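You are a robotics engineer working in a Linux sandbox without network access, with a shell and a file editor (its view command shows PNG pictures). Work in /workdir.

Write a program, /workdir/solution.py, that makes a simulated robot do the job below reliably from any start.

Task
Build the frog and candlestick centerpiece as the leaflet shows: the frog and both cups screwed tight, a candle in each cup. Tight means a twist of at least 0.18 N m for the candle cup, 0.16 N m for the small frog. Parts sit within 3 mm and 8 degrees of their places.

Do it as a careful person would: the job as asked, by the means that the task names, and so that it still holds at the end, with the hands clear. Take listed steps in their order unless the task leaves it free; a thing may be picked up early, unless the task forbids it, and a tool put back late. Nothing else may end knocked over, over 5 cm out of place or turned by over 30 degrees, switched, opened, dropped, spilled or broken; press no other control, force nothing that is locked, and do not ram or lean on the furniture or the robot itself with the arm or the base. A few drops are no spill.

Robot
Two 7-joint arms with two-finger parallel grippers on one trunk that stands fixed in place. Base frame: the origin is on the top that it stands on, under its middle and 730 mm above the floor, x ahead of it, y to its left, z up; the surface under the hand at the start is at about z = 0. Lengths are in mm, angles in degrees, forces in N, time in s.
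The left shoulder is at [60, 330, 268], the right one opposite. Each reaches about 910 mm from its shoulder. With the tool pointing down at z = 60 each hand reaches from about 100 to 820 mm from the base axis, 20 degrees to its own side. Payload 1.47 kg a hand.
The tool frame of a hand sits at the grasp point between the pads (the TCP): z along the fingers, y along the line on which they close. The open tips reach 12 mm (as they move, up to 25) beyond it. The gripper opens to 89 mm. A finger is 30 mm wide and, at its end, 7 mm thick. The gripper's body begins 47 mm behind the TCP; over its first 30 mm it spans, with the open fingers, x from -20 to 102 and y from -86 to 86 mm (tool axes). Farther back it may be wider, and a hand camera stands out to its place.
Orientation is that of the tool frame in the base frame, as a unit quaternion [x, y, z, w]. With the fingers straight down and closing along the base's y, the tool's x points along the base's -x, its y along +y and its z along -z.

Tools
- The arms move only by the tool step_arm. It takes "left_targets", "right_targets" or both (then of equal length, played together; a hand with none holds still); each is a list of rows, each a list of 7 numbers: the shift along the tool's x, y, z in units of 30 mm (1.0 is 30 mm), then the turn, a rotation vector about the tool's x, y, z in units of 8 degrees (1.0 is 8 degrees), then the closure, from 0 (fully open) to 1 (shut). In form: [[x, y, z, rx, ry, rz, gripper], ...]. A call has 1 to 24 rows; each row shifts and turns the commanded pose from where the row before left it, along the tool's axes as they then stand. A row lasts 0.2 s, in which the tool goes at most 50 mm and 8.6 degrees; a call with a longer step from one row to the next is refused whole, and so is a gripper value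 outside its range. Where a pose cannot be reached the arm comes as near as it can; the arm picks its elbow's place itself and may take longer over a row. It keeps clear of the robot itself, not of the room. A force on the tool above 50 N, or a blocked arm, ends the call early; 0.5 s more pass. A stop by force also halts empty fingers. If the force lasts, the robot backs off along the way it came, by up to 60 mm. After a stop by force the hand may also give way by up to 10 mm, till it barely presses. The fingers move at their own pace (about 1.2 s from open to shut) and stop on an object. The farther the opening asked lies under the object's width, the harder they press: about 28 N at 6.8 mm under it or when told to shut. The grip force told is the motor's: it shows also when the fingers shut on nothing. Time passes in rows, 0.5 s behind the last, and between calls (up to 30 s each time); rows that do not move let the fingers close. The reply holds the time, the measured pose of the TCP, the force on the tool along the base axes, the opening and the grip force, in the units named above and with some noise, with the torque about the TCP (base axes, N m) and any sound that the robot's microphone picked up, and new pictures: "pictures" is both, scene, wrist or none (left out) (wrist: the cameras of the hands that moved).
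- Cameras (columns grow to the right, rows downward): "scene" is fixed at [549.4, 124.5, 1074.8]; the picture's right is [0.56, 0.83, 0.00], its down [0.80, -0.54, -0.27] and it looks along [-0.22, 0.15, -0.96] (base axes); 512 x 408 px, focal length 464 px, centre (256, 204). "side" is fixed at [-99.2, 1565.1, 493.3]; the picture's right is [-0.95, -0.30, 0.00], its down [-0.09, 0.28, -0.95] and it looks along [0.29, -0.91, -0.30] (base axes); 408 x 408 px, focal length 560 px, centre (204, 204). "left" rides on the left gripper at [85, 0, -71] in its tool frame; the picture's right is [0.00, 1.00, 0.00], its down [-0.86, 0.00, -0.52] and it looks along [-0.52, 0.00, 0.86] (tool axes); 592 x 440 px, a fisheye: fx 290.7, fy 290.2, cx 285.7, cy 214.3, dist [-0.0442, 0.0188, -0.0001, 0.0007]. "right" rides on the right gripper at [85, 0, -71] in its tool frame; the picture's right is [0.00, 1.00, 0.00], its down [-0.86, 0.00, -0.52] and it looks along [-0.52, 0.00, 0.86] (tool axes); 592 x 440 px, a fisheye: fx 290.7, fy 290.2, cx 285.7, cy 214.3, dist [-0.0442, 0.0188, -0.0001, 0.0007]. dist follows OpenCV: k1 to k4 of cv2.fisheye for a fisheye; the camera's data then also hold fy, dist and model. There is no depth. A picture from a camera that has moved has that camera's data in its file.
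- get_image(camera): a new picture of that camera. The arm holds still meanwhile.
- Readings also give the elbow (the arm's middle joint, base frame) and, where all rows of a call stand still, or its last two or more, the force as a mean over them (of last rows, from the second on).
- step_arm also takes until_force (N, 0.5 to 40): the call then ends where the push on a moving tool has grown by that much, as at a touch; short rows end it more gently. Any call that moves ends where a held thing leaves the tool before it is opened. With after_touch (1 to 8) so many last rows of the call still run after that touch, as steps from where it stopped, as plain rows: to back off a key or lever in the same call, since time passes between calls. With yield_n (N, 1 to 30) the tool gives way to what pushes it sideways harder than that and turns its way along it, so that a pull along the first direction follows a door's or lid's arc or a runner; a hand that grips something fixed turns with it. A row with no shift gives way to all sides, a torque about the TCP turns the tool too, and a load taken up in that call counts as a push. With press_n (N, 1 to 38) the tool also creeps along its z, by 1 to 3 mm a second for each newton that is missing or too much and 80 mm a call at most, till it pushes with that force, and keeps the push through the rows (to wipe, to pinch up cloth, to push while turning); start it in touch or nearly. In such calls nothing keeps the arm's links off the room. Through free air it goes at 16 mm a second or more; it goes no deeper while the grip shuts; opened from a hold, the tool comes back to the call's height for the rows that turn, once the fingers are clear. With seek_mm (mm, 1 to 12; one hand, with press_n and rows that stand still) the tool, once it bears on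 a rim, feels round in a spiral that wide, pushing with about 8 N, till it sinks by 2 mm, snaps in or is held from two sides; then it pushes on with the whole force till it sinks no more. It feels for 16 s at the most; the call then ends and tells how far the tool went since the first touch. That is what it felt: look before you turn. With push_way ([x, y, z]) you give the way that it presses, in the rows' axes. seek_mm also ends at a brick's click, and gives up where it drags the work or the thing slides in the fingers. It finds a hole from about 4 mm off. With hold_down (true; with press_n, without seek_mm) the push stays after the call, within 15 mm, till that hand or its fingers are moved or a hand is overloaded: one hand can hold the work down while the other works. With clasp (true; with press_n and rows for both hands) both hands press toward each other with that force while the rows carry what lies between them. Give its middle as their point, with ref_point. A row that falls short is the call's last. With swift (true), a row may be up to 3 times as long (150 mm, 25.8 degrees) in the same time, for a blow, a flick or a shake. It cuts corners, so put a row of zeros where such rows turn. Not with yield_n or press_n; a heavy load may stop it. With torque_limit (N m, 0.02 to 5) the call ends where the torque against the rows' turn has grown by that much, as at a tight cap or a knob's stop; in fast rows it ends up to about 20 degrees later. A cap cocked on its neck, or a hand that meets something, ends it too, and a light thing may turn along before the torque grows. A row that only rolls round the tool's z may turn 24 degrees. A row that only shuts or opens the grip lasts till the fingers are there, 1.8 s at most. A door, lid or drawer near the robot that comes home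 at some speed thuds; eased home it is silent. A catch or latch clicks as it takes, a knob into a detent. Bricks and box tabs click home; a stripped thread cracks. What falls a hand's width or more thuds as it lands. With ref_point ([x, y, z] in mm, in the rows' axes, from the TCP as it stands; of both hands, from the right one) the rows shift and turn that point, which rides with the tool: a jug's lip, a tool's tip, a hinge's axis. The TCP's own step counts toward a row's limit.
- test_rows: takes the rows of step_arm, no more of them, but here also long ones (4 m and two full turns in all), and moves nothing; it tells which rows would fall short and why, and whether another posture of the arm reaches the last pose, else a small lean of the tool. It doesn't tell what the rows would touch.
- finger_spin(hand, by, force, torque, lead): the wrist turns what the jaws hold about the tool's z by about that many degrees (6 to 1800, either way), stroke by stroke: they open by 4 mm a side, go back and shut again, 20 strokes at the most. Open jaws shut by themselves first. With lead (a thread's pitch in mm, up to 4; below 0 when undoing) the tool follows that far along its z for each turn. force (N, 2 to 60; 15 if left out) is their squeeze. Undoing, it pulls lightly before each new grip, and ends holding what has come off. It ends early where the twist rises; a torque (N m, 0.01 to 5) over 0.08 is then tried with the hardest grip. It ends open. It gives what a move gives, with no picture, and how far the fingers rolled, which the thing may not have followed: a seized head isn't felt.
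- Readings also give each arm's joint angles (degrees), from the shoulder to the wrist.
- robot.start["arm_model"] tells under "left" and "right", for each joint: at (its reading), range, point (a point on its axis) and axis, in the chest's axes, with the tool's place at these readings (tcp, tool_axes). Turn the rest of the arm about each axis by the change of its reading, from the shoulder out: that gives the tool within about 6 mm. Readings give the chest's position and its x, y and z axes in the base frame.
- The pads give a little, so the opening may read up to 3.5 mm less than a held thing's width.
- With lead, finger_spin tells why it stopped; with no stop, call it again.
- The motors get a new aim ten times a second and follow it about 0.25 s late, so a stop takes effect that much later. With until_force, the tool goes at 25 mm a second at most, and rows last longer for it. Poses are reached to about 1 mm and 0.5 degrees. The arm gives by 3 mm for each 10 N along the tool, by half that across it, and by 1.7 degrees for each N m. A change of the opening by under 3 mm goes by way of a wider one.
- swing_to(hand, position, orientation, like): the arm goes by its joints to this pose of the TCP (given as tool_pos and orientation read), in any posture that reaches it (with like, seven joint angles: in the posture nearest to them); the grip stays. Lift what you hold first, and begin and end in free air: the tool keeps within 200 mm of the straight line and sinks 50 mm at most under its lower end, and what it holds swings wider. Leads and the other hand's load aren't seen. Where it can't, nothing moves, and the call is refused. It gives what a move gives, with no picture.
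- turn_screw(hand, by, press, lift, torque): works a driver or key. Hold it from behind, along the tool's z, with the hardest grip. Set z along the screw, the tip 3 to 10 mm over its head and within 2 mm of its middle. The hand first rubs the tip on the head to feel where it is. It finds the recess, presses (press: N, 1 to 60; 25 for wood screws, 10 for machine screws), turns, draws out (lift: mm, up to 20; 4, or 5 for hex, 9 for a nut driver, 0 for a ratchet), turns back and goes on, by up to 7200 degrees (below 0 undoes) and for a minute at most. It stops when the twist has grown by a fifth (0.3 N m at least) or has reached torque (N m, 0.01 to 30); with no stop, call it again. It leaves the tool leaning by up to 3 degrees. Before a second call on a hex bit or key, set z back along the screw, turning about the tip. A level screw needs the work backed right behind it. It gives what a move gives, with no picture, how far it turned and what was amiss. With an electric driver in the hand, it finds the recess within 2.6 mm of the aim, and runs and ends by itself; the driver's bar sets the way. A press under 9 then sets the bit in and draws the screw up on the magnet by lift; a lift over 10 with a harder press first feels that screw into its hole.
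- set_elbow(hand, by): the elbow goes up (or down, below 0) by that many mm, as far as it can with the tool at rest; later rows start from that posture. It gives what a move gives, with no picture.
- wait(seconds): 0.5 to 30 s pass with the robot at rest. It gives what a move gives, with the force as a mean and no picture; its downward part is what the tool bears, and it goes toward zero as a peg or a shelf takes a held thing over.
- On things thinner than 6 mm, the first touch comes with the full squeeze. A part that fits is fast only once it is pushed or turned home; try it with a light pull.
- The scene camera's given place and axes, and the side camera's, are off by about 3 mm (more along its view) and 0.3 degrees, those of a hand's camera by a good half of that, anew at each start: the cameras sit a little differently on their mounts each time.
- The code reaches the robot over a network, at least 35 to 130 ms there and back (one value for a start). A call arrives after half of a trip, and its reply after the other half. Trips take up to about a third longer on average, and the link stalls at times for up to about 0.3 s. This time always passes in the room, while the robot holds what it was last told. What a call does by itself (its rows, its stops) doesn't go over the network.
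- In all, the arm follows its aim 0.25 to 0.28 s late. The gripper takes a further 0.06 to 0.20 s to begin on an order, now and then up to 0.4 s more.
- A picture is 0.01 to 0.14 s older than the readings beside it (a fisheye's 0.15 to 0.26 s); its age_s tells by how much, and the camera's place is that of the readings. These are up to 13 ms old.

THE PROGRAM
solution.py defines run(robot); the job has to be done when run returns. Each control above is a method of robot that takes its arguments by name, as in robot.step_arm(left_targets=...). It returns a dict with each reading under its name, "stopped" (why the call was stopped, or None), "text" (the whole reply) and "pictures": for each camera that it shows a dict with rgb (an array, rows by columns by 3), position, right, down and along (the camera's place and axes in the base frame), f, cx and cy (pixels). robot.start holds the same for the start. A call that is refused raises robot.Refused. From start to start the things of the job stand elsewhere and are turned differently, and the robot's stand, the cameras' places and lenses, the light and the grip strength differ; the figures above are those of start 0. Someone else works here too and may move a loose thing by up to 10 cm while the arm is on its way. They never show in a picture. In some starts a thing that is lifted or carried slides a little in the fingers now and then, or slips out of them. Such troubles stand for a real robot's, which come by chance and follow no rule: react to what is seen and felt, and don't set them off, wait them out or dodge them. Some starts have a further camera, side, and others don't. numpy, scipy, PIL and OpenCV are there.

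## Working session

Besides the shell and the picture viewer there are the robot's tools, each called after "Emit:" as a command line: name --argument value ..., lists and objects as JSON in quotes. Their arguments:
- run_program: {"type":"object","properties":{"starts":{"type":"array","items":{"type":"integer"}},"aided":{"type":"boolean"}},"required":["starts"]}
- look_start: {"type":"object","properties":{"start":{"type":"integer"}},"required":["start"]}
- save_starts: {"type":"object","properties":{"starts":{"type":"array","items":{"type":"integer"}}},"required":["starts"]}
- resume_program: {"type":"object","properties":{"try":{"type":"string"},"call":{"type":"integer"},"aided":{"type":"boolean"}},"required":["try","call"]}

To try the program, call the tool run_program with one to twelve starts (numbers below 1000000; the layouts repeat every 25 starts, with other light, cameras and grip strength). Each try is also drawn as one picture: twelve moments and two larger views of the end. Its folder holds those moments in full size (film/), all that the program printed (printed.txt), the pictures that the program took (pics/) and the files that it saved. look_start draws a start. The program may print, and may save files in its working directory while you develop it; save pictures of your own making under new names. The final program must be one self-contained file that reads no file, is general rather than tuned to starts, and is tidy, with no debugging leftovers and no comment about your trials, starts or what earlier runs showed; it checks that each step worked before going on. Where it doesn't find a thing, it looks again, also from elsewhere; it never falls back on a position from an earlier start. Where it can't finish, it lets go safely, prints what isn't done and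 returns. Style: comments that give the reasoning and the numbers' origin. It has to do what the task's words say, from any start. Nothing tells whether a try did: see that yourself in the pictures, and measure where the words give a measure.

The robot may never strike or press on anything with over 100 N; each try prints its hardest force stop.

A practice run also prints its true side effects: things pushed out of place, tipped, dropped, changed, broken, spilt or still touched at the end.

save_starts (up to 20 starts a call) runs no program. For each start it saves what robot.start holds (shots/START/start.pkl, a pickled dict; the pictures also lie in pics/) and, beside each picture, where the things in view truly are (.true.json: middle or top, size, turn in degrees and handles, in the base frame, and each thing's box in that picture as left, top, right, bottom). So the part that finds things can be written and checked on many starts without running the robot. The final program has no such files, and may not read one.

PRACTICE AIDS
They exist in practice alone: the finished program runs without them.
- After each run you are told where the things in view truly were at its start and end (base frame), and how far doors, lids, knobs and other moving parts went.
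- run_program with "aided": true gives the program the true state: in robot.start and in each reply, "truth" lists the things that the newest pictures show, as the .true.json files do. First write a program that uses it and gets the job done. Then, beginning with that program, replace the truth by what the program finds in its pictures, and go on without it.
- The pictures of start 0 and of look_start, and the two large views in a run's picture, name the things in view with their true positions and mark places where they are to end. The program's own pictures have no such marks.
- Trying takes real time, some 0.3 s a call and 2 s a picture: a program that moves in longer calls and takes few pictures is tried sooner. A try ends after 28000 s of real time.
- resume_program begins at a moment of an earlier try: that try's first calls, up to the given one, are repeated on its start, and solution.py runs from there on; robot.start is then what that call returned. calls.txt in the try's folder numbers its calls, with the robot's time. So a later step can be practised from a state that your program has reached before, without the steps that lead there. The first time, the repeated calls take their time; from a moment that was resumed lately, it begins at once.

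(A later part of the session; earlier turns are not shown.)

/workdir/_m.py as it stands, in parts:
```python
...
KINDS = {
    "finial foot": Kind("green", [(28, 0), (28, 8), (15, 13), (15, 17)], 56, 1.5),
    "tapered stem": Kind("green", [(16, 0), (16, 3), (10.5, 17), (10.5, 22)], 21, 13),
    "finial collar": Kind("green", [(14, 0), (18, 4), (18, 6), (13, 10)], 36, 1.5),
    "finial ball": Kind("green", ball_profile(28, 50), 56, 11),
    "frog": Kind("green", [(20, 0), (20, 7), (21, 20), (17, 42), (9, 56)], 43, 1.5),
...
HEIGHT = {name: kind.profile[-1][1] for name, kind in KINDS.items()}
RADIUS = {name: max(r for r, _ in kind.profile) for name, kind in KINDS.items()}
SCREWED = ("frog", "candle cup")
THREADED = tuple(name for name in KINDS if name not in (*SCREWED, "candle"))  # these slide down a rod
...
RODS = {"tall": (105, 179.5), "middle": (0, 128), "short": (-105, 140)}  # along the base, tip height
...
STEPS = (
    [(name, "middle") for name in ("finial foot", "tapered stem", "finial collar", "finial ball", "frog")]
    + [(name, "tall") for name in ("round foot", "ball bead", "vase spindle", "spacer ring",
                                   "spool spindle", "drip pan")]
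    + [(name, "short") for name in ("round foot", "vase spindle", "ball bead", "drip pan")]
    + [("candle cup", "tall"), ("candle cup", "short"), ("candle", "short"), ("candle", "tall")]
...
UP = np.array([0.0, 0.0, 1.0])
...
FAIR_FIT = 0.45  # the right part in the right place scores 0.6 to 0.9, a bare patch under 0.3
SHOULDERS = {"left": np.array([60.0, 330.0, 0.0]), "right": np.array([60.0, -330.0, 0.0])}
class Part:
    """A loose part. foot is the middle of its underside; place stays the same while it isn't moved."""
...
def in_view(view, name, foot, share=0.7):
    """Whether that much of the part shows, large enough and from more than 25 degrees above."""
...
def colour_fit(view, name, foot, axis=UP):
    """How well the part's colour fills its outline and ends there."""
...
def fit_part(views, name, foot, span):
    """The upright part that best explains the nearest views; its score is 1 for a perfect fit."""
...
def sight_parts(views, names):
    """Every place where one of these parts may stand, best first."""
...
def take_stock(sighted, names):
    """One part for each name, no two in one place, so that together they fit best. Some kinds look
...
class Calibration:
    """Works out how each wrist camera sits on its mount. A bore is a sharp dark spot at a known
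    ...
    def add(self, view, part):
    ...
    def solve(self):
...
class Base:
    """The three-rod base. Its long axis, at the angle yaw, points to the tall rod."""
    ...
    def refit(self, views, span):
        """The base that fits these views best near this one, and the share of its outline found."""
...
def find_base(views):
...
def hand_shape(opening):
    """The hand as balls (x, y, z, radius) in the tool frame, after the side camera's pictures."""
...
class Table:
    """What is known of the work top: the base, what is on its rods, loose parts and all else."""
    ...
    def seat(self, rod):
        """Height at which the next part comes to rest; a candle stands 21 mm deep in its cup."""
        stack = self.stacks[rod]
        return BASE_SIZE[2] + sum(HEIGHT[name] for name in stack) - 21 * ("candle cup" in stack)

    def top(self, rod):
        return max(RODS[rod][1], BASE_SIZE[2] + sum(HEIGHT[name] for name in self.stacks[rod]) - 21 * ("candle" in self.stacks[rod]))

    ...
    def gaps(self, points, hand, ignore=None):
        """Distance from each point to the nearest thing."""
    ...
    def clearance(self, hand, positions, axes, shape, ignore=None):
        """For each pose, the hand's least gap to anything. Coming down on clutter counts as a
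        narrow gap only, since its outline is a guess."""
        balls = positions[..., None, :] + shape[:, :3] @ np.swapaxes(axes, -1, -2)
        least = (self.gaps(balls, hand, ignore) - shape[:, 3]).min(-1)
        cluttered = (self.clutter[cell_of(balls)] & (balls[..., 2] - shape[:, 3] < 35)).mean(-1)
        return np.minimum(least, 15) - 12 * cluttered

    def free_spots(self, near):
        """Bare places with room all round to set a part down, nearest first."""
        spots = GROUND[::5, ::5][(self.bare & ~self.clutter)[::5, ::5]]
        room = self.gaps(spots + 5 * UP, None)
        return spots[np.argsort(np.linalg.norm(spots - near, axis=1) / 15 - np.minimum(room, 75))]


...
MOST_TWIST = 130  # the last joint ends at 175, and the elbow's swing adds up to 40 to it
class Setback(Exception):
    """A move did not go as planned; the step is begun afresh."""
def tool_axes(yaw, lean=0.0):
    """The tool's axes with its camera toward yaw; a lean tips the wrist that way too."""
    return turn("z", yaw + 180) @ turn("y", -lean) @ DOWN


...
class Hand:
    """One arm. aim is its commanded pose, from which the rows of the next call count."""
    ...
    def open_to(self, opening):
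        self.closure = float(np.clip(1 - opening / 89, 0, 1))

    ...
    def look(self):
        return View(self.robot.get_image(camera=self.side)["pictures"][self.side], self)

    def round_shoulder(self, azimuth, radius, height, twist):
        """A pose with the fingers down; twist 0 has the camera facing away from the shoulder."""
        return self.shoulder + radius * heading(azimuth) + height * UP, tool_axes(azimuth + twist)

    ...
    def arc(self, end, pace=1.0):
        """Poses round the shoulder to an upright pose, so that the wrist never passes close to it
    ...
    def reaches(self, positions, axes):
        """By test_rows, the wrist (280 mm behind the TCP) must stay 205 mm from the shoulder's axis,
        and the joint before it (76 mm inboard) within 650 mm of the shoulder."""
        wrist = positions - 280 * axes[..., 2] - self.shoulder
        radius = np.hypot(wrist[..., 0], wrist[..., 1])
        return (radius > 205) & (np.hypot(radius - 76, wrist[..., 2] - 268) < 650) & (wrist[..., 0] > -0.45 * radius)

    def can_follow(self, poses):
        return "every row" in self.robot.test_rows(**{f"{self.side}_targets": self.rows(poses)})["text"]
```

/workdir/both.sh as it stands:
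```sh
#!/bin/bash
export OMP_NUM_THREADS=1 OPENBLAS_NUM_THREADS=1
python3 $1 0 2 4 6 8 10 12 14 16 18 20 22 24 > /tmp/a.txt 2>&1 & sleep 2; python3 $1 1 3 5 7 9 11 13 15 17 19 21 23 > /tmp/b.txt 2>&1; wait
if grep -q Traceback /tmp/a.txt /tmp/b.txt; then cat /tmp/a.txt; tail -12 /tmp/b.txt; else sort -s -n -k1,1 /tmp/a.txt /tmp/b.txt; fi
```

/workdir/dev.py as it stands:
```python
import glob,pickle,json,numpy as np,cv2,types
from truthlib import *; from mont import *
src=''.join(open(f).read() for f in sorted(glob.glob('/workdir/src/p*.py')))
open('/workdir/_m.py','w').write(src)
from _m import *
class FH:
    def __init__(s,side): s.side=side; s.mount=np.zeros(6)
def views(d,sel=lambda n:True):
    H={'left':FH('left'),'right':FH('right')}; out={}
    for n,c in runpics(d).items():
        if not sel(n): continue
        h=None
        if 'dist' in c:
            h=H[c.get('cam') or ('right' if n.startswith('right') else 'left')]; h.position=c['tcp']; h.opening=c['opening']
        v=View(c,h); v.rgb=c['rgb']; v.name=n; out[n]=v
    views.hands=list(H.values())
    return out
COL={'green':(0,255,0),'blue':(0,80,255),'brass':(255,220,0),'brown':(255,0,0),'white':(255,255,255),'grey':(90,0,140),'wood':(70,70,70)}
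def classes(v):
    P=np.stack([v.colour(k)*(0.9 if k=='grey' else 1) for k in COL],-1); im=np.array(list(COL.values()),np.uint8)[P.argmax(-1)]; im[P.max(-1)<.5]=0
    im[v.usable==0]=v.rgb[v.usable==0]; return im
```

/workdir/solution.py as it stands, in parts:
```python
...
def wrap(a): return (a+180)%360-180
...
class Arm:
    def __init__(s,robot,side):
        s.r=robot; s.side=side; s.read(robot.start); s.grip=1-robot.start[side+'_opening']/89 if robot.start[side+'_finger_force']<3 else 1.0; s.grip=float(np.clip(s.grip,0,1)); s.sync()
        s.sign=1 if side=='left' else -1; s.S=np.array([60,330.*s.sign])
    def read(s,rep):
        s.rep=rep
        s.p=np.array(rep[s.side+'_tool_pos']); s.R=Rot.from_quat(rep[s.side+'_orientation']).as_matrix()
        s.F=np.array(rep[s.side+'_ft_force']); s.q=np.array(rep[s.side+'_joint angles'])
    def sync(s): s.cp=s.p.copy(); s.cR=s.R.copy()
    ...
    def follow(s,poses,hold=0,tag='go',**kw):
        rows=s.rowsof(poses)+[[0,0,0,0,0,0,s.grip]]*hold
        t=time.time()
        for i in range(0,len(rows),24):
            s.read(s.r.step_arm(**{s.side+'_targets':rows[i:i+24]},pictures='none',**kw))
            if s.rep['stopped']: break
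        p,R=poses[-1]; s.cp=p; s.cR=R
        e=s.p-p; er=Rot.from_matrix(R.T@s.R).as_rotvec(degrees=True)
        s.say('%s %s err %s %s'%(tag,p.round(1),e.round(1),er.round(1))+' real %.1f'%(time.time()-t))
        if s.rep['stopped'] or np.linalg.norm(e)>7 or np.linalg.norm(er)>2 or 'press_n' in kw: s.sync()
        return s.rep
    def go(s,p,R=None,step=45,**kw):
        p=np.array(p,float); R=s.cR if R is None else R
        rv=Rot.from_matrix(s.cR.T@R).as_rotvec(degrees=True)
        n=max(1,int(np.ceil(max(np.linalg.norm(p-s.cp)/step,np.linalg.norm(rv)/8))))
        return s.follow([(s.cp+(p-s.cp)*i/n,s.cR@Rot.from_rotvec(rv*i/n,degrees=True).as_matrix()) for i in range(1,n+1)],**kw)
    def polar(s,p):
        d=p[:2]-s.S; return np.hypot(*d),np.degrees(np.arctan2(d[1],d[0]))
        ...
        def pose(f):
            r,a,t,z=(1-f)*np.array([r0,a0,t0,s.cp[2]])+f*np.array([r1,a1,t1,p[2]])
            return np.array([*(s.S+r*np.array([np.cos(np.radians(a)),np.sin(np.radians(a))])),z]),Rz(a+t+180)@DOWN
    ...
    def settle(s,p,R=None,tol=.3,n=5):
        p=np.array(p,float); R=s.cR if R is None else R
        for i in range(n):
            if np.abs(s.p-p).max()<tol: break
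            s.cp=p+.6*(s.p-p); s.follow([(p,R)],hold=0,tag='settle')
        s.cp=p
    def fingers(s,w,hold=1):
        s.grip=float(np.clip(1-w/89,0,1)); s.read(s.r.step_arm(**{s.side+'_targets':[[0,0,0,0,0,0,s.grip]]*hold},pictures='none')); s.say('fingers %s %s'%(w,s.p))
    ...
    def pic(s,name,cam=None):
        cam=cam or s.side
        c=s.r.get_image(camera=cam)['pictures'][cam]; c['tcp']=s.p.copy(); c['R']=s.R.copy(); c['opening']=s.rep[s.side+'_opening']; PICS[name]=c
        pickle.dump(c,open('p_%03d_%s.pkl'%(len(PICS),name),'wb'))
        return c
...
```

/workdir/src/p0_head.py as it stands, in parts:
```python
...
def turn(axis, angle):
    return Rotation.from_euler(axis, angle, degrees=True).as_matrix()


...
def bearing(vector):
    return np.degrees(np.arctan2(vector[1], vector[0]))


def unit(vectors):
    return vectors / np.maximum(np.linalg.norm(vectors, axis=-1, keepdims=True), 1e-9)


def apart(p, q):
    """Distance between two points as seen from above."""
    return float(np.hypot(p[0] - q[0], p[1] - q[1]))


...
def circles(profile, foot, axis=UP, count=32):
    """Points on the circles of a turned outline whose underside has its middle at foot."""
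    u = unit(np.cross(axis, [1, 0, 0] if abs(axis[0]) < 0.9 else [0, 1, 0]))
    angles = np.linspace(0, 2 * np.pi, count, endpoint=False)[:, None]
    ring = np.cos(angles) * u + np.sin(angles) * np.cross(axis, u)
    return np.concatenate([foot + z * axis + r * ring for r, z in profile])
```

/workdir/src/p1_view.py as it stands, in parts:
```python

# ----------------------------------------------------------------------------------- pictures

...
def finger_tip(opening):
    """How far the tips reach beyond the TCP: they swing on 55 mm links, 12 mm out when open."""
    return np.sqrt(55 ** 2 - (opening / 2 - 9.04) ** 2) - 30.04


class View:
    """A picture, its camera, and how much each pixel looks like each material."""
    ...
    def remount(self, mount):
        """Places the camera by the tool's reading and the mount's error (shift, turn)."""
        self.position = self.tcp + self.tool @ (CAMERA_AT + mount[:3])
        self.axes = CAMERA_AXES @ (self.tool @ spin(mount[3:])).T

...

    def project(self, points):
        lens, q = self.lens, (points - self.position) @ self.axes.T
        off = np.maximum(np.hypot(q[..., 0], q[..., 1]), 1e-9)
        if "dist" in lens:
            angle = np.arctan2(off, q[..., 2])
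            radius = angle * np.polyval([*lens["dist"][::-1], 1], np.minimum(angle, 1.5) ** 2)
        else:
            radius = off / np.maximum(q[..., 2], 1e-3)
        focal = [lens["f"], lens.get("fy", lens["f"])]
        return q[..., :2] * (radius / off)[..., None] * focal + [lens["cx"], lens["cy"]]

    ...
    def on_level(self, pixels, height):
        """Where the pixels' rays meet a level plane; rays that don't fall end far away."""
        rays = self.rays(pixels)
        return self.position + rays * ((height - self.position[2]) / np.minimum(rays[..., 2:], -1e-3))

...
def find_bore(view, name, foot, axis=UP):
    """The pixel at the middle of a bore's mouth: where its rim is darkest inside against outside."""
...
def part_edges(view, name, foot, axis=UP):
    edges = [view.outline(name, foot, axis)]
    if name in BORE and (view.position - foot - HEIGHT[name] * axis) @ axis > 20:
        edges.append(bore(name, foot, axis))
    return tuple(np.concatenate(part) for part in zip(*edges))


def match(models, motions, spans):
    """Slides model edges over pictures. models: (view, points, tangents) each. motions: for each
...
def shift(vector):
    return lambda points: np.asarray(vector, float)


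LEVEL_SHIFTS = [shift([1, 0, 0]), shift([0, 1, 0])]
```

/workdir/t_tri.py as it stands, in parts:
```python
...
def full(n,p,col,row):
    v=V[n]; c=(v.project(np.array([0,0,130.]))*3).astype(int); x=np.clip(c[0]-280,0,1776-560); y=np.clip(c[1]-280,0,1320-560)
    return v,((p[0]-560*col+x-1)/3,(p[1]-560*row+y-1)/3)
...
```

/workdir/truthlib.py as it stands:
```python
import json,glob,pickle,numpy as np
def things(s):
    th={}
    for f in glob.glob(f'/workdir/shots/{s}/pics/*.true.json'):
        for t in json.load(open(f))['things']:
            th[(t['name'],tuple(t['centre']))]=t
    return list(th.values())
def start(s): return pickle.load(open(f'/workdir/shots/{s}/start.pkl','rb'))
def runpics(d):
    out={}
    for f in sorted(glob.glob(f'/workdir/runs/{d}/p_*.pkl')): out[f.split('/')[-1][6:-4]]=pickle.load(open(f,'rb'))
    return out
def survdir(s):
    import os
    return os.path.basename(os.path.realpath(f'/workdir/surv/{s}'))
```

```bash
cd /workdir && cat > src/p5_job.py <<'E'


# -------------------------------------------------------------------------------------- the job

# A held part: the middle of its underside in the tool frame, and the lean that sets it upright.
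Load = namedtuple("Load", "name foot lean")
# How a hand gets to its work: gate is a pose at carrying height, hover is where it takes a look.
Way = namedtuple("Way", "score hand gate hover goal load")

LIGHT_TOUCH = 3  # seven times the force reading's noise


class GiveUp(Exception):
    """The job can't be finished."""


def grasp(name, lean):
    """How a part sits in the fingers when it is taken off the table at this lean. A leaning finger
    is lowest at one corner (15 mm from its middle), so the part is taken 6 mm inside that corner."""
    kind = KINDS[name]
    pad = np.array([9 * np.sign(lean), 0, finger_tip(kind.width)])
    height = kind.reach + 6 * abs(np.sin(np.radians(lean)))
    return Load(name, pad - height * tool_axes(0, lean).T @ UP, lean)


def wide(name):
    """An opening with 7 mm to spare on each side."""
    return 2 * RADIUS[name] + 14


class Job:
    def __init__(self, robot):
        self.robot, self.hands = robot, [Hand(robot, side) for side in SHOULDERS]
        self.calibration, self.table, self.busy = Calibration(self.hands), None, None

    # ---- getting about

    def carrying_height(self, load=None):
        """30 mm between the tallest thing and the finger tips, or the rim of a tilted load."""
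        tallest = max(self.table.top(rod) for rod in RODS) if self.table else 0
        return max(270, tallest + 30 + (load.foot[2] + 12 if load else 25))

    def park(self, hand):
        hand.go(np.array([*hand.aim[0][:2], max(hand.aim[0][2], self.carrying_height(hand.load))]))
        twist = np.clip(hand.joints[6], -90, 90)
        self.travel(hand, hand.round_shoulder(90 * hand.outward, 380, 340, twist))

    def call_up(self, hand):
        """One arm works at a time; the other waits out at its side."""
        if self.busy not in (None, hand):
            self.park(self.busy)
        self.busy = hand

    def roomiest_arc(self, hand, gate):
        arcs = [hand.arc(gate, pace) for pace in (1, 0.5, 2, 0.25, 4)]
        if self.table is None:
            return arcs[0]
        shape = hand_shape(hand.opening)
        return max(arcs, key=lambda arc: self.table.clearance(hand, *map(np.array, zip(*arc)), shape).min())

    def travel(self, hand, gate, rest=0):
        if hand.follow(self.roomiest_arc(hand, gate) + [gate] * rest):
            raise Setback(hand.stopped)

    def ways(self, hand, load, target, back, ignore, twists=range(-MOST_TWIST, MOST_TWIST + 1, 10)):
        """Every way for this hand to bring a load's foot to target, scored by the room it leaves.
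        Rods are come at from straight above; the table along the fingers, from back mm away."""
        azimuth, twists = bearing(target - hand.shoulder), np.array(twists)
        axes = np.array([tool_axes(azimuth + twist, load.lean) for twist in twists])
        goals = target - axes @ load.foot
        hovers = goals + back * (UP if ignore in RODS else -axes[..., 2])
        usable = hand.reaches(goals, axes) & hand.reaches(hovers, axes)
        if not usable.any():
            return []
        twists, axes, goals, hovers = twists[usable], axes[usable], goals[usable], hovers[usable]
        height = self.carrying_height(load)
        out = (hovers - hand.shoulder) * [1, 1, 0]
        radius = np.clip(np.linalg.norm(out, axis=1, keepdims=True), 240, 70 + np.sqrt(650 ** 2 - (height + 12) ** 2))
        gates = hand.shoulder + radius * unit(out) + np.maximum(hovers[:, 2:], height) * UP
        gates[:, 0] = np.minimum(gates[:, 0], 560)  # the sill is at carrying height
        stations = [(gates + share * (hovers - gates), np.array([tool_axes(azimuth + twist, share * load.lean) for twist in twists]))
                    for share in (0, 0.35, 0.7)] + [(hovers + share * (goals - hovers), axes) for share in (0, 0.4, 0.7, 1)]
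        rim = circles([(RADIUS[load.name], 3)], load.foot, axes[0].T @ UP, 8)
        shape = np.vstack([hand_shape(wide(load.name)), np.column_stack([rim, np.full(8, -6)])])
        room = self.table.clearance(hand, *map(np.array, zip(*stations)), shape, ignore).min(0)
        scores = room + np.minimum(room - 3, 0) * 3 - np.abs(twists) / 60 - abs(load.lean) / 4
        return [Way(score, hand, (gate, tool_axes(azimuth + twist)), (hover, turned), (goal, turned), load)
                for score, twist, gate, hover, goal, turned in zip(scores, twists, gates, hovers, goals, axes)]

    def approach(self, ways):
        """Takes the best way that the arm can really follow as far as its hover pose."""
        for way in sorted(ways, key=lambda way: -way.score)[:25]:
            hand = way.hand
            if way.score < -20:
                break
            self.call_up(hand)
            if hand.can_follow(self.roomiest_arc(hand, way.gate)[::-3][::-1] + [way.hover, way.goal]):
                if hand.load is None:
                    hand.open_to(wide(way.load.name))
                hand.go(np.array([*hand.aim[0][:2], max(hand.aim[0][2], self.carrying_height(hand.load))]))
                self.travel(hand, way.gate)
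                guard = {"until_force": 2 * LIGHT_TOUCH} if way.score < 3 else {}
                if hand.go(*way.hover, rest=2, **guard):
                    self.withdraw(way, hover=False)
                    raise Setback(hand.stopped)
                return way
        raise Setback("no way there")

    def withdraw(self, way, hover=True):
        if hover:
            way.hand.go(*way.hover, stride=20)
        way.hand.go(*way.gate)

    # ---- looking

    def sweep(self, hands):
        """Pictures of the whole table: each hand swings out and back with its camera turned to
        one side and then to the other, so that every spot is seen from several directions."""
        views = []
        for hand in hands:
            self.call_up(hand)
            twist, azimuths = 90 * np.sign(hand.joints[6] or 1), [90, 55, 20, -15, -50]
            hand.open_to(89)
            for azimuth, turned in ([(azimuth, twist) for azimuth in azimuths] + [(-50, 0)]
                                    + [(azimuth, -twist) for azimuth in azimuths[::-1]]):
                self.travel(hand, hand.round_shoulder(azimuth * hand.outward, 380, self.carrying_height() + 20, turned), rest=2)
                views.append(hand.look())
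        return views

    def survey(self):
        for hand in self.hands:
            hand.go(np.array([*hand.position[:2], 340]))
        for hand in sorted(self.hands, key=lambda hand: -hand.outward * hand.polar(hand.aim)[0]):
            self.park(hand)
        names = [name for name, _ in STEPS]
        views = [View(self.robot.get_image(camera="scene")["pictures"]["scene"])] + self.sweep(self.hands)
        sighted = sight_parts(views, set(names))
        for part in take_stock(sighted, names):
            for view in views:
                self.calibration.add(view, part)
        self.calibration.solve()
        for view in views[1:]:
            view.remount(view.hand.mount)
        base = find_base(views)
        if base is None:
            raise GiveUp("the base was not found")
        self.table = Table(views, base, take_stock([fit_part(views, part.name, part.foot, 6) for part in sighted], names))

    def unclaimed(self, views, name, least, but=None):
        """The best-fitting part of this kind that isn't on the list already."""
        for part in sight_parts(views, [name]):
            if part.score > least and all(apart(part.foot, other.foot) > 22 for other in self.table.parts if other is not but):
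                if self.table.gaps(part.foot + 5 * UP, None, but) > 0:
                    return part
        return None

    def check_neighbours(self, view, target):
        """Someone may have moved a part near the hand's way. True if one is now elsewhere."""
        moved = False
        for index, part in enumerate(self.table.parts):
            if part is not target and apart(part.foot, view.tcp) < 200 and in_view(view, part.name, part.foot, 0.9):
                if fit_part([view], part.name, part.foot, 5).score < 0.3:
                    found = self.unclaimed([view], part.name, 0.6, part)
                    if found and 8 < apart(found.foot, part.foot) < 130:
                        self.table.parts[index], moved = found, True
        return moved

    def look_for(self, name, near):
        """Looks round a place from three sides, then over the whole table."""
        hand = min(self.hands, key=lambda hand: abs(apart(near, hand.shoulder) - 350))
        self.call_up(hand)
        hand.open_to(89)
        azimuth, radius = bearing(near - hand.shoulder), np.clip(apart(near, hand.shoulder) - 40, 280, 480)
        views, side = [], np.sign(hand.joints[6] or 1)
        for twist in (100 * side, 0, -100 * side):
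            self.travel(hand, hand.round_shoulder(np.clip(azimuth * hand.outward, -60, 100) * hand.outward, radius,
                                                  self.carrying_height(), twist), rest=2)
            views.append(hand.look())
        part = self.unclaimed(views, name, 0.55) or self.unclaimed(views + self.sweep(self.hands), name, 0.55)
        if part is None:
            raise GiveUp(f"the {name} was not found")
        self.table.parts.append(part)

    def locate(self, view, part, span):
        """A part's place from one close picture, by its bore where it has one; None if it is gone."""
        seen = fit_part([view], part.name, part.foot, span)
        if seen.score < FAIR_FIT:
            return None
        if apart(seen.foot, part.foot) > 4:
            part.place = seen.foot.copy()
        part.foot = seen.foot
        self.calibration.add(view, part)
        pixel = find_bore(view, part.name, part.foot) if part.name in THREADED else None
        if pixel is not None:
            part.foot = view.on_level(pixel, HEIGHT[part.name]) * [1, 1, 0]
        return part.foot

    # ---- taking and setting down

    def rod_ways(self, hand, load, rod):
        if load.name in SCREWED and abs(load.lean) > 2:
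            return []
        lowest = self.lowest(load, rod)
        back = self.table.top(rod) + 60 - lowest
        if load.name in SCREWED:  # the wrist begins wound up, so that it can start the thread in one go
            return self.ways(hand, load, self.table.base.rod(rod, lowest), back, rod, [100, 110, 120])
        return self.ways(hand, load, self.table.base.rod(rod, lowest), back, rod)

    def lowest(self, load, rod):
        """How low the load can be taken: to its seat, or till the rod's tip is 4 mm from the palm."""
        return max(self.table.seat(rod), RODS[rod][1] - (load.foot[2] + 43))

    def pick(self, name, rod):
        table, ways, parts = self.table, [], {}
        for hand in self.hands:
            for lean in (0, 10, 15, 20, 25, -10, -15, -20, -25):
                load = grasp(name, lean)
                # Setting a part down on the way is a detour, and so is a change of arms.
                cost = 8 * (not self.rod_ways(hand, load, rod)) + (hand is not self.busy)
                for part in (part for part in table.parts if part.name == name):
                    for way in self.ways(hand, load, part.foot, HEIGHT[name] - KINDS[name].reach + 40, part):
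                        ways.append(way._replace(score=way.score - cost))
                        parts[id(ways[-1])] = part
                if lean == 0 and max((way.score for way in ways if way.hand is hand), default=0) > 11:
                    break
        way = self.approach(ways)
        hand, part, (goal, axes) = way.hand, parts[id(way)], way.goal
        planned, view = part.foot.copy(), hand.look()
        neighbour_moved = self.check_neighbours(view, part)
        if self.locate(view, part, 10) is None:
            self.withdraw(way, hover=False)
            table.parts.remove(part)
            moved = self.unclaimed([view], name, 0.55)
            if moved:
                table.parts.append(moved)
            else:
                self.look_for(name, planned)
            raise Setback(f"the {name} is not where it was")
        if neighbour_moved or apart(part.foot, planned) > 5:
            self.withdraw(way, hover=False)
            raise Setback("something has been moved")
        goal = goal + part.foot - planned
        if (hand.go(goal - 6 * axes[:, 2], axes, until_force=LIGHT_TOUCH)
                or hand.settle(goal, axes, until_force=2 * LIGHT_TOUCH) or self.locate(hand.look(), part, 6) is None):
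            self.withdraw(way)
            raise Setback(f"the fingers did not get round the {name}")
        hand.fingers(0)
        if abs(hand.opening - KINDS[name].width) > 4:
            hand.fingers(wide(name))
            self.withdraw(way)
            raise Setback(f"the {name} is not in the grip")
        # The jaws centre the part between them; along the pads it stays where it stood.
        hand.load = way.load._replace(foot=(part.foot - hand.position) @ hand.axes * [1, 0, 1])
        table.parts.remove(part)
        self.calibration.solve()
        hand.go(hand.aim[0] + 4 * UP)
        self.withdraw(way)
        self.check_load(hand)

    def check_load(self, hand):
        if hand.load and hand.opening < KINDS[hand.load.name].width - 6:
            name, hand.load = hand.load.name, None
            self.look_for(name, hand.position)
            raise Setback(f"the {name} slipped out")

    def set_down(self, hand, rod):
        """Stands the load on a free spot from where an upright hand can take it to its rod."""
        load, table = hand.load, self.table
        takers = [taker for taker in self.hands if self.rod_ways(taker, grasp(load.name, 0), rod)]
        spots = [spot for spot in table.free_spots(table.base.middle)
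                 if any(250 < apart(spot, taker.shoulder) < 600 for taker in takers)
                 and 250 < apart(spot, hand.shoulder) < 640 and spot[0] > 130]
        way = self.approach([way for spot in spots[:40:5] for way in self.ways(hand, load, spot, 50, None)])
        self.check_load(hand)
        goal, axes = way.goal
        if hand.go(goal + 8 * UP, until_force=LIGHT_TOUCH) or hand.settle(goal + 5 * UP, axes, 1, until_force=LIGHT_TOUCH):
            if hand.position[2] > goal[2] + 8:
                self.withdraw(way)
                raise Setback("the spot is not free")
        else:
            hand.go(goal - 6 * UP, stride=1.5, until_force=2)
        table.parts.append(Part(load.name, (hand.position + hand.axes @ load.foot) * [1, 1, 0]))
        hand.load = None
        hand.fingers(wide(load.name))
        self.withdraw(way)

    # ---- fitting

    def underside(self, hand):
        return (hand.position + hand.axes @ hand.load.foot)[2]

    def feel(self, hand, width):
        """Feels round for the hole from where the load bears on a rim, then pushes it in lightly."""
        hand.follow([hand.aim] * 3, press_n=5, seek_mm=width, push_way=(-hand.axes.T @ UP).tolist())

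    def measure_load(self, hand, view):
        load = hand.load
        foot, axis = view.tcp + view.tool @ load.foot, view.tool @ tool_axes(0, load.lean).T @ UP
        pad = view.tcp + view.tool[:, 2] * (finger_tip(KINDS[load.name].width) - 3)
        motions = [shift(view.tool[:, 0]), shift(view.tool[:, 2]), lambda points: np.radians(np.cross(view.tool[:, 1], points - pad))]
        step, share = match([(view, *part_edges(view, load.name, foot, axis))], motions, [4, 6, 8])
        view.hide(load.name, foot, axis)
        return step, share

    def fit(self, hand, ways, rod):
        table, name = self.table, hand.load.name
        way = self.approach(ways)
        self.check_load(hand)
        view = hand.look()
        self.measure_load(hand, view)
        base, share = table.base.refit([view], 6)
        if share < 0.4:
            raise GiveUp("the base has moved")
        table.base, axes, mouth = base, way.goal[1], table.top(rod)

        def holding_at(height):
            return table.base.rod(rod, height) - axes @ hand.load.foot

        if hand.go(holding_at(mouth + 9), axes, until_force=LIGHT_TOUCH) or hand.settle(holding_at(mouth + 4), axes, until_force=LIGHT_TOUCH):
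            self.withdraw(way)
            raise Setback("something is in the way above the rod")
        view = hand.look()
        self.measure_load(hand, view)
        table.base.refit([view], 3)
        if hand.go(holding_at(mouth - 8), stride=2, until_force=LIGHT_TOUCH) and self.underside(hand) > mouth - 3.2:
            self.feel(hand, 5)
        self.check_load(hand)
        if self.underside(hand) > mouth - 3:
            hand.go(hand.aim[0] + 10 * UP)
            self.withdraw(way)
            raise Setback(f"the {name} did not go on")
        if name in SCREWED:
            self.screw(hand)
        else:
            lowest = self.lowest(hand.load, rod)
            drop = self.underside(hand) - lowest + 2 * (lowest == table.seat(rod))
            if drop > 2.5:
                hand.go(hand.aim[0] - drop * UP, stride=5, until_force=6, yield_n=1.5)
        hand.load = None
        hand.fingers(wide(name))
        hand.go(np.array([*hand.aim[0][:2], way.hover[0][2]]), stride=20, rest=2)
        view = hand.look()
        table.base = table.base.refit([view], 5)[0]
        self.sits(view, name, rod)
        table.stacks[rod].append(name)
        self.withdraw(way, hover=False)

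    def screw(self, hand):
        start = hand.aim
        hand.follow([(start[0], start[1] @ turn("z", 10 * row)) for row in range(1, 23)],
                    press_n=4, torque_limit=0.15, yield_n=2)
        if not hand.go(hand.aim[0] + 4 * UP, stride=1, until_force=LIGHT_TOUCH):
            raise GiveUp("the thread has not caught")
        for _ in range(4):
            hand.read(self.robot.finger_spin(hand=hand.side, by=1800, force=15, torque=0.3, lead=0.9), True)
            if hand.stopped and "torque asked for" in hand.stopped:
                return
        raise GiveUp("it does not get tight")

    def sits(self, view, name, rod):
        scores = {}
        for height in np.arange(self.table.seat(rod) - 12, self.table.top(rod), 3):
            foot = self.table.base.rod(rod, height)
            share = match([(view, *part_edges(view, name, foot))], LEVEL_SHIFTS, [0.7, 0.7])[1][0]
            scores[height - self.table.seat(rod)] = (share + colour_fit(view, name, foot)) / 2
        return max(scores, key=scores.get), max(scores.values())

    def do_step(self, name, rod):
        for _ in range(10):
            hand = next((hand for hand in self.hands if hand.load), None)
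            try:
                if hand is None:
                    if all(part.name != name for part in self.table.parts):
                        self.look_for(name, self.table.base.middle)
                    self.pick(name, rod)
                elif ways := self.rod_ways(hand, hand.load, rod):
                    return self.fit(hand, ways, rod)
                else:
                    self.set_down(hand, rod)
            except Setback as setback:
                print(f"{name}: {setback}; trying again")
                for hand in self.hands:
                    try:
                        self.check_load(hand)
                    except Setback:
                        pass
        raise GiveUp(f"the {name} could not be put on the {rod} rod")


def run(robot):
    job = Job(robot)
    try:
        job.survey()
        for name, rod in STEPS:
            job.do_step(name, rod)
        job.park(job.busy)
        print("done")
    except GiveUp as trouble:
        print(trouble)
E
python3 - <<'E'
s=open('/workdir/src/p1_view.py').read()
s=s.replace('''    def project(self, points):''','''    def hide(self, name, foot, axis):
        """Leaves out a part that stands in the way."""
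        pixels = self.project(circles([(r + 2, z) for r, z in KINDS[name].profile], foot, axis))
        cv2.fillConvexPoly(self.usable, cv2.convexHull(pixels.round().astype(np.int32)), 0)

    def project(self, points):''')
open('/workdir/src/p1_view.py','w').write(s)
E
cat > wrap.py <<'E'

# ======== development wrapper (not part of the final program) ========
import pickle as _pk, time as _tm, traceback as _tb, builtins as _bi, sys as _sys
np.set_printoptions(precision=1, suppress=True, linewidth=200)
_S = dict(n=0, t=0.0, pics=0, depth=0, t0=_tm.time())
def _log(*a):
    with open('log.txt', 'a') as f: _bi.print('%4d %6.1f' % (_S['n'], _S['t']), *a, file=f)
def print(*a):
    _log('PRINT', *a); _bi.print('t=%.0f' % _S['t'], *a)
def _fmt(x):
    if isinstance(x, Part): return 'Part(%s %s %.2f)' % (x.name, x.foot[:2], x.score)
    if isinstance(x, Base): return 'Base(%s %.2f)' % (x.middle[:2], x.yaw)
    if isinstance(x, Way): return 'Way(%.1f %s goal %s yaw %.0f lean %.0f)' % (x.score, x.hand.side, x.goal[0], bearing(x.goal[1][:, 0]), x.load.lean)
    if isinstance(x, Hand): return x.side + ('' if x.load is None else '[%s %s %.1f]' % x.load)
    if isinstance(x, View): return 'pic%s' % getattr(x, 'number', '?')
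    if isinstance(x, (list, tuple)): return '(' + ', '.join(map(_fmt, x)) + ')' if len(x) < 7 else '[%d]' % len(x)
    if isinstance(x, (float, np.floating)): return '%.2f' % x
    if isinstance(x, np.ndarray) and x.size == 1: return '%.2f' % x.item()
    if isinstance(x, np.ndarray) and x.shape == (3, 3): return 'R'
    return str(x)
def _trace(owner, name, enter=False):
    f = getattr(owner, name) if owner else globals()[name]
    def g(*a, **k):
        txt = name + ' ' + ' '.join(_fmt(x) for x in a if not isinstance(x, Job))
        if enter: _log('>>', txt); return f(*a, **k)
        r = f(*a, **k); _log('  =', txt, '->', _fmt(r)); return r
    setattr(owner, name, g) if owner else globals().__setitem__(name, g)
class _Robot:
    def __init__(s, r): s.r = r; s.start = r.start; s.Refused = r.Refused
    def __getattr__(s, name):
        def call(**k):
            r = getattr(s.r, name)(**k); _S['n'] += 1; _S['t'] = r.get('time_s', _S['t'])
            if name == 'get_image': _S['pic'] = r['pictures'][k['camera']]; return r
            ex = [l[:230] for l in r['text'].split('\n') if l and not l.startswith(('left_', 'right_', 'chest', 'time_s', 'head pan'))]
            if name == 'test_rows':
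                if 'every row' not in r['text']: _log('   test', ex)
                return r
            side = k.get('hand') or ('left' if 'left_targets' in k else 'right')
            opts = {a: (b if not isinstance(b, list) else len(b)) for a, b in k.items() if a not in ('pictures', 'hand')}
            if side + '_tool_pos' in r:
                _log('   ', side[0], name[:4], ' '.join('%s=%s' % (a.replace(side + '_targets', 'n'), b) for a, b in opts.items()), np.array(r[side + '_tool_pos']), 'F', np.array(r[side + '_ft_force']),
                     'op', r[side + '_opening'], r[side + '_finger_force'], 'q', np.array(r[side + '_joint angles']).round().astype(int)[[2, 6]], ex or '')
            return r
        return call
_view_init = View.__init__
def _vi(s, picture, hand=None):
    _view_init(s, picture, hand); _S['pics'] += 1; s.number = n = _S['pics']
    d = {k: v for k, v in picture.items() if k != 'rgb'}; d['png'] = cv2.imencode('.png', picture['rgb'])[1]; d['by'] = _sys._getframe(2).f_code.co_name; d['t'] = _S['t']
    if hand: d.update(cam=hand.side, tcp=hand.position, opening=hand.opening, mount=hand.mount, load=hand.load and tuple(hand.load))
    J = _S.get('job')
    if J and J.table: d.update(base=(J.table.base.middle, J.table.base.yaw), stacks={k: list(v) for k, v in J.table.stacks.items()}, parts=[(p.name, p.foot) for p in J.table.parts])
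    _pk.dump(d, open('v_%03d.pkl' % n, 'wb'))
View.__init__ = _vi
_job_init = Job.__init__
def _ji(s, r): _job_init(s, r); _S['job'] = s
Job.__init__ = _ji
for _n in _ENTER:
    if hasattr(Job, _n): _trace(Job, _n, True)
for _n in _RESULT:
    if hasattr(Job, _n): _trace(Job, _n)
_trace(Base, 'refit')
_solve = Calibration.solve
def _so(s): _solve(s); _log('  mounts', *[np.array2string(h.mount, precision=2) for h in s.hands])
Calibration.solve = _so
_run = run
def run(robot):
    try: _run(_Robot(robot))
    except Exception: _log(_tb.format_exc()); raise
    finally: _log('real %.0f s' % (_tm.time() - _S['t0']))
E
cat > build.sh <<'E'
#!/bin/bash
cd /workdir
cat src/p*.py > solution.py
if [ "$1" != final ]; then cat trace.py wrap.py >> solution.py; [ -n "$1" ] && cat $1 >> solution.py; fi
python3 -c "import solution" && wc -l solution.py
E
cat > trace.py <<'E'
_ENTER = 'do_step pick fit set_down screw look_for park feel'.split()
_RESULT = 'approach locate measure_load sits unclaimed'.split()
E
chmod +x build.sh; ./build.sh
cat > t_plan.py <<'E'
from dev import *
import sys,time
class R: pass
for s in map(int,sys.argv[1:]):
    r=R(); r.start=start(s); J=Job(r); J.table=T=pickle.load(open('surv/table%d.pkl'%s,'rb')); t=time.time(); txt=[]
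    class Got(Exception): pass
    def app(ways): raise Got(max(ways,key=lambda w:w.score) if ways else None)
    J.approach=app
    for name,rod in STEPS:
        try: J.pick(name,rod)
        except Got as g: w=g.args[0]
        if w is None: txt.append('%s NONE'%name); continue
        foot=w.goal[0]+w.goal[1]@w.load.foot; p=min(T.parts,key=lambda p:apart(p.foot,foot)); 
        room=T.clearance(w.hand,np.array([w.goal[0],w.hover[0]]),np.array([w.goal[1]]*2),hand_shape(wide(name)),p).min()
        T.parts.remove(p); J.busy=w.hand; rw=J.rod_ways(w.hand,w.load,rod); b=max([x.score for x in rw],default=None)
        if room<8 or w.load.lean or b is None or b<6: txt.append('%s%s %s %d r%.0f%s'%(name.split()[-1],tuple(int(v) for v in p.foot[:2]),w.hand.side[0],w.load.lean,room,' RELAY' if b is None else ' rod%.0f'%b if b<5 else ''))
        T.stacks[rod].append(name)
    print(s,'%.0fs'%(time.time()-t),' | '.join(txt),flush=True)
E
./both.sh t_plan.py
```

```text
1252 solution.py
0 11s pan(127, -18) l 10 r15 | cup(224, 328) l 15 r15 RELAY
1 8s frog(35, -179) r 15 r15 RELAY | cup(231, -255) l 0 r7 | candle(156, -277) r 20 r15
2 12s foot(132, -401) r 25 r11 | ring(212, -279) r 15 r15 | foot(246, 290) r 10 r15 | pan(102, 54) r 15 r14 | candle(214, -398) r 10 r15
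3 11s foot(135, -430) r 20 r15 | stem(615, 53) r 15 r15 | ring(221, -361) r 10 r15 | bead(116, -226) r 20 r15 | pan(119, -55) r 10 r15
4 10s ball(115, -438) r 20 r15 | ring(235, -329) r 10 r6 | foot(129, -5) r 10 r15 | cup(118, -235) r 20 r15 RELAY
5 11s foot(117, -199) r 15 r15 | collar(185, 282) l 20 r15 | bead(141, 156) l 10 r15 | cup(65, 172) l 15 r15 RELAY | candle(194, -359) r 15 r15
6 9s stem(104, -201) r 15 r15 | collar(239, -326) r 10 r15 | frog(206, -465) r 10 r15 RELAY | cup(247, -274) r 10 r12 RELAY
7 12s stem(250, 369) l 10 r15 | foot(133, 492) l 10 r15 | foot(95, -32) l 25 r15 | bead(184, 253) l 15 r15
8 12s foot(197, -349) r 15 r15 | collar(605, 143) r -10 r15 | foot(118, 199) l 15 r15 | foot(71, -452) r 20 r15 | pan(95, 52) r 20 r15 | cup(159, -433) r 15 r15 RELAY
9 14s foot(175, -379) r 20 r15 | stem(209, 377) l 15 r15 | collar(191, 261) l 15 r15 | ball(45, -431) r 25 r15 | foot(141, 172) l 10 r15 | pan(94, 51) r 20 r15
10 9s foot(185, -274) r 20 r15 | foot(83, -453) r 20 r15 | pan(227, -418) r 10 r15 | candle(237, -342) r 10 r15
11 11s foot(86, -484) r 15 r15 | stem(108, -10) r 15 r15 | foot(141, -255) r 20 r15 | bead(171, -431) r 15 r15
12 11s stem(56, 70) r 10 r11 | foot(110, -144) r 10 r15 | foot(197, -226) r 10 r15 | pan(170, -376) r 20 r15
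13 11s foot(118, 208) l 20 r15 | foot(78, -228) r 25 r15 | bead(239, 373) l 10 r15 | candle(190, -276) r 15 r15
14 12s stem(176, 185) l 10 r15 | ring(185, 274) l 15 r15 | foot(79, -207) r 20 r15 | spindle(220, 347) l 10 r15 | pan(232, -248) r 10 r15
15 11s collar(180, 257) l 15 r15 | foot(152, 445) l 15 r15 | foot(166, -176) r 10 r15 | cup(34, -216) r 20 r15 RELAY
16 13s ball(147, -166) r 10 r15 | frog(99, 208) l 20 r15 RELAY | foot(119, 515) l 10 r15 | spindle(250, 348) l 10 r15 | foot(112, -27) l 15 r14 | candle(387, -65) r -10 r14
17 12s bead(216, 271) l 10 r15 | foot(118, -25) r 15 r15 | bead(181, -306) r 20 r15 | pan(57, -146) r 10 r15 | cup(238, 337) l 10 r15 RELAY | candle(221, -421) r 10 r15
18 10s foot(97, -433) r 25 r15 | collar(114, -65) r 10 r15 | foot(152, -265) r 20 r15 | cup(112, -147) r 10 r15 RELAY
19 10s foot(174, -369) r 20 r15 | frog(191, -243) r 15 r15 RELAY | cup(111, -511) r 10 r15 RELAY | candle(63, -463) r 20 r15
20 8s ball(160, -449) r 15 r15 | pan(238, -293) r 10 r15
21 9s foot(92, -161) r 10 r15 | collar(162, 322) l 25 r15 | bead(151, -257) r 20 r15 | pan(108, 159) l 10 r15 | cup(246, 363) l 10 r15 RELAY
22 10s foot(127, 33) r 10 r15 | foot(129, -416) r 20 r15 | spindle(207, -323) r 15 r15
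23 15s foot(72, -215) r 20 r15 | stem(73, 60) r 15 r13 | foot(149, -471) r 10 r15 | ring(92, -33) r 25 r15 | spindle(110, 210) l 20 r15 | foot(202, -226) r 10 r15 | bead(245, -353) r 10 r15 | candle(78, -518) r 10 r15
24 12s stem(200, 241) l 10 r15 | collar(134, 402) l 25 r15 | bead(124, 256) l 25 r15 | pan(42, 226) l 25 r15 | candle(63, -217) r 20 r15 | candle(146, -250) r 20 r15
```

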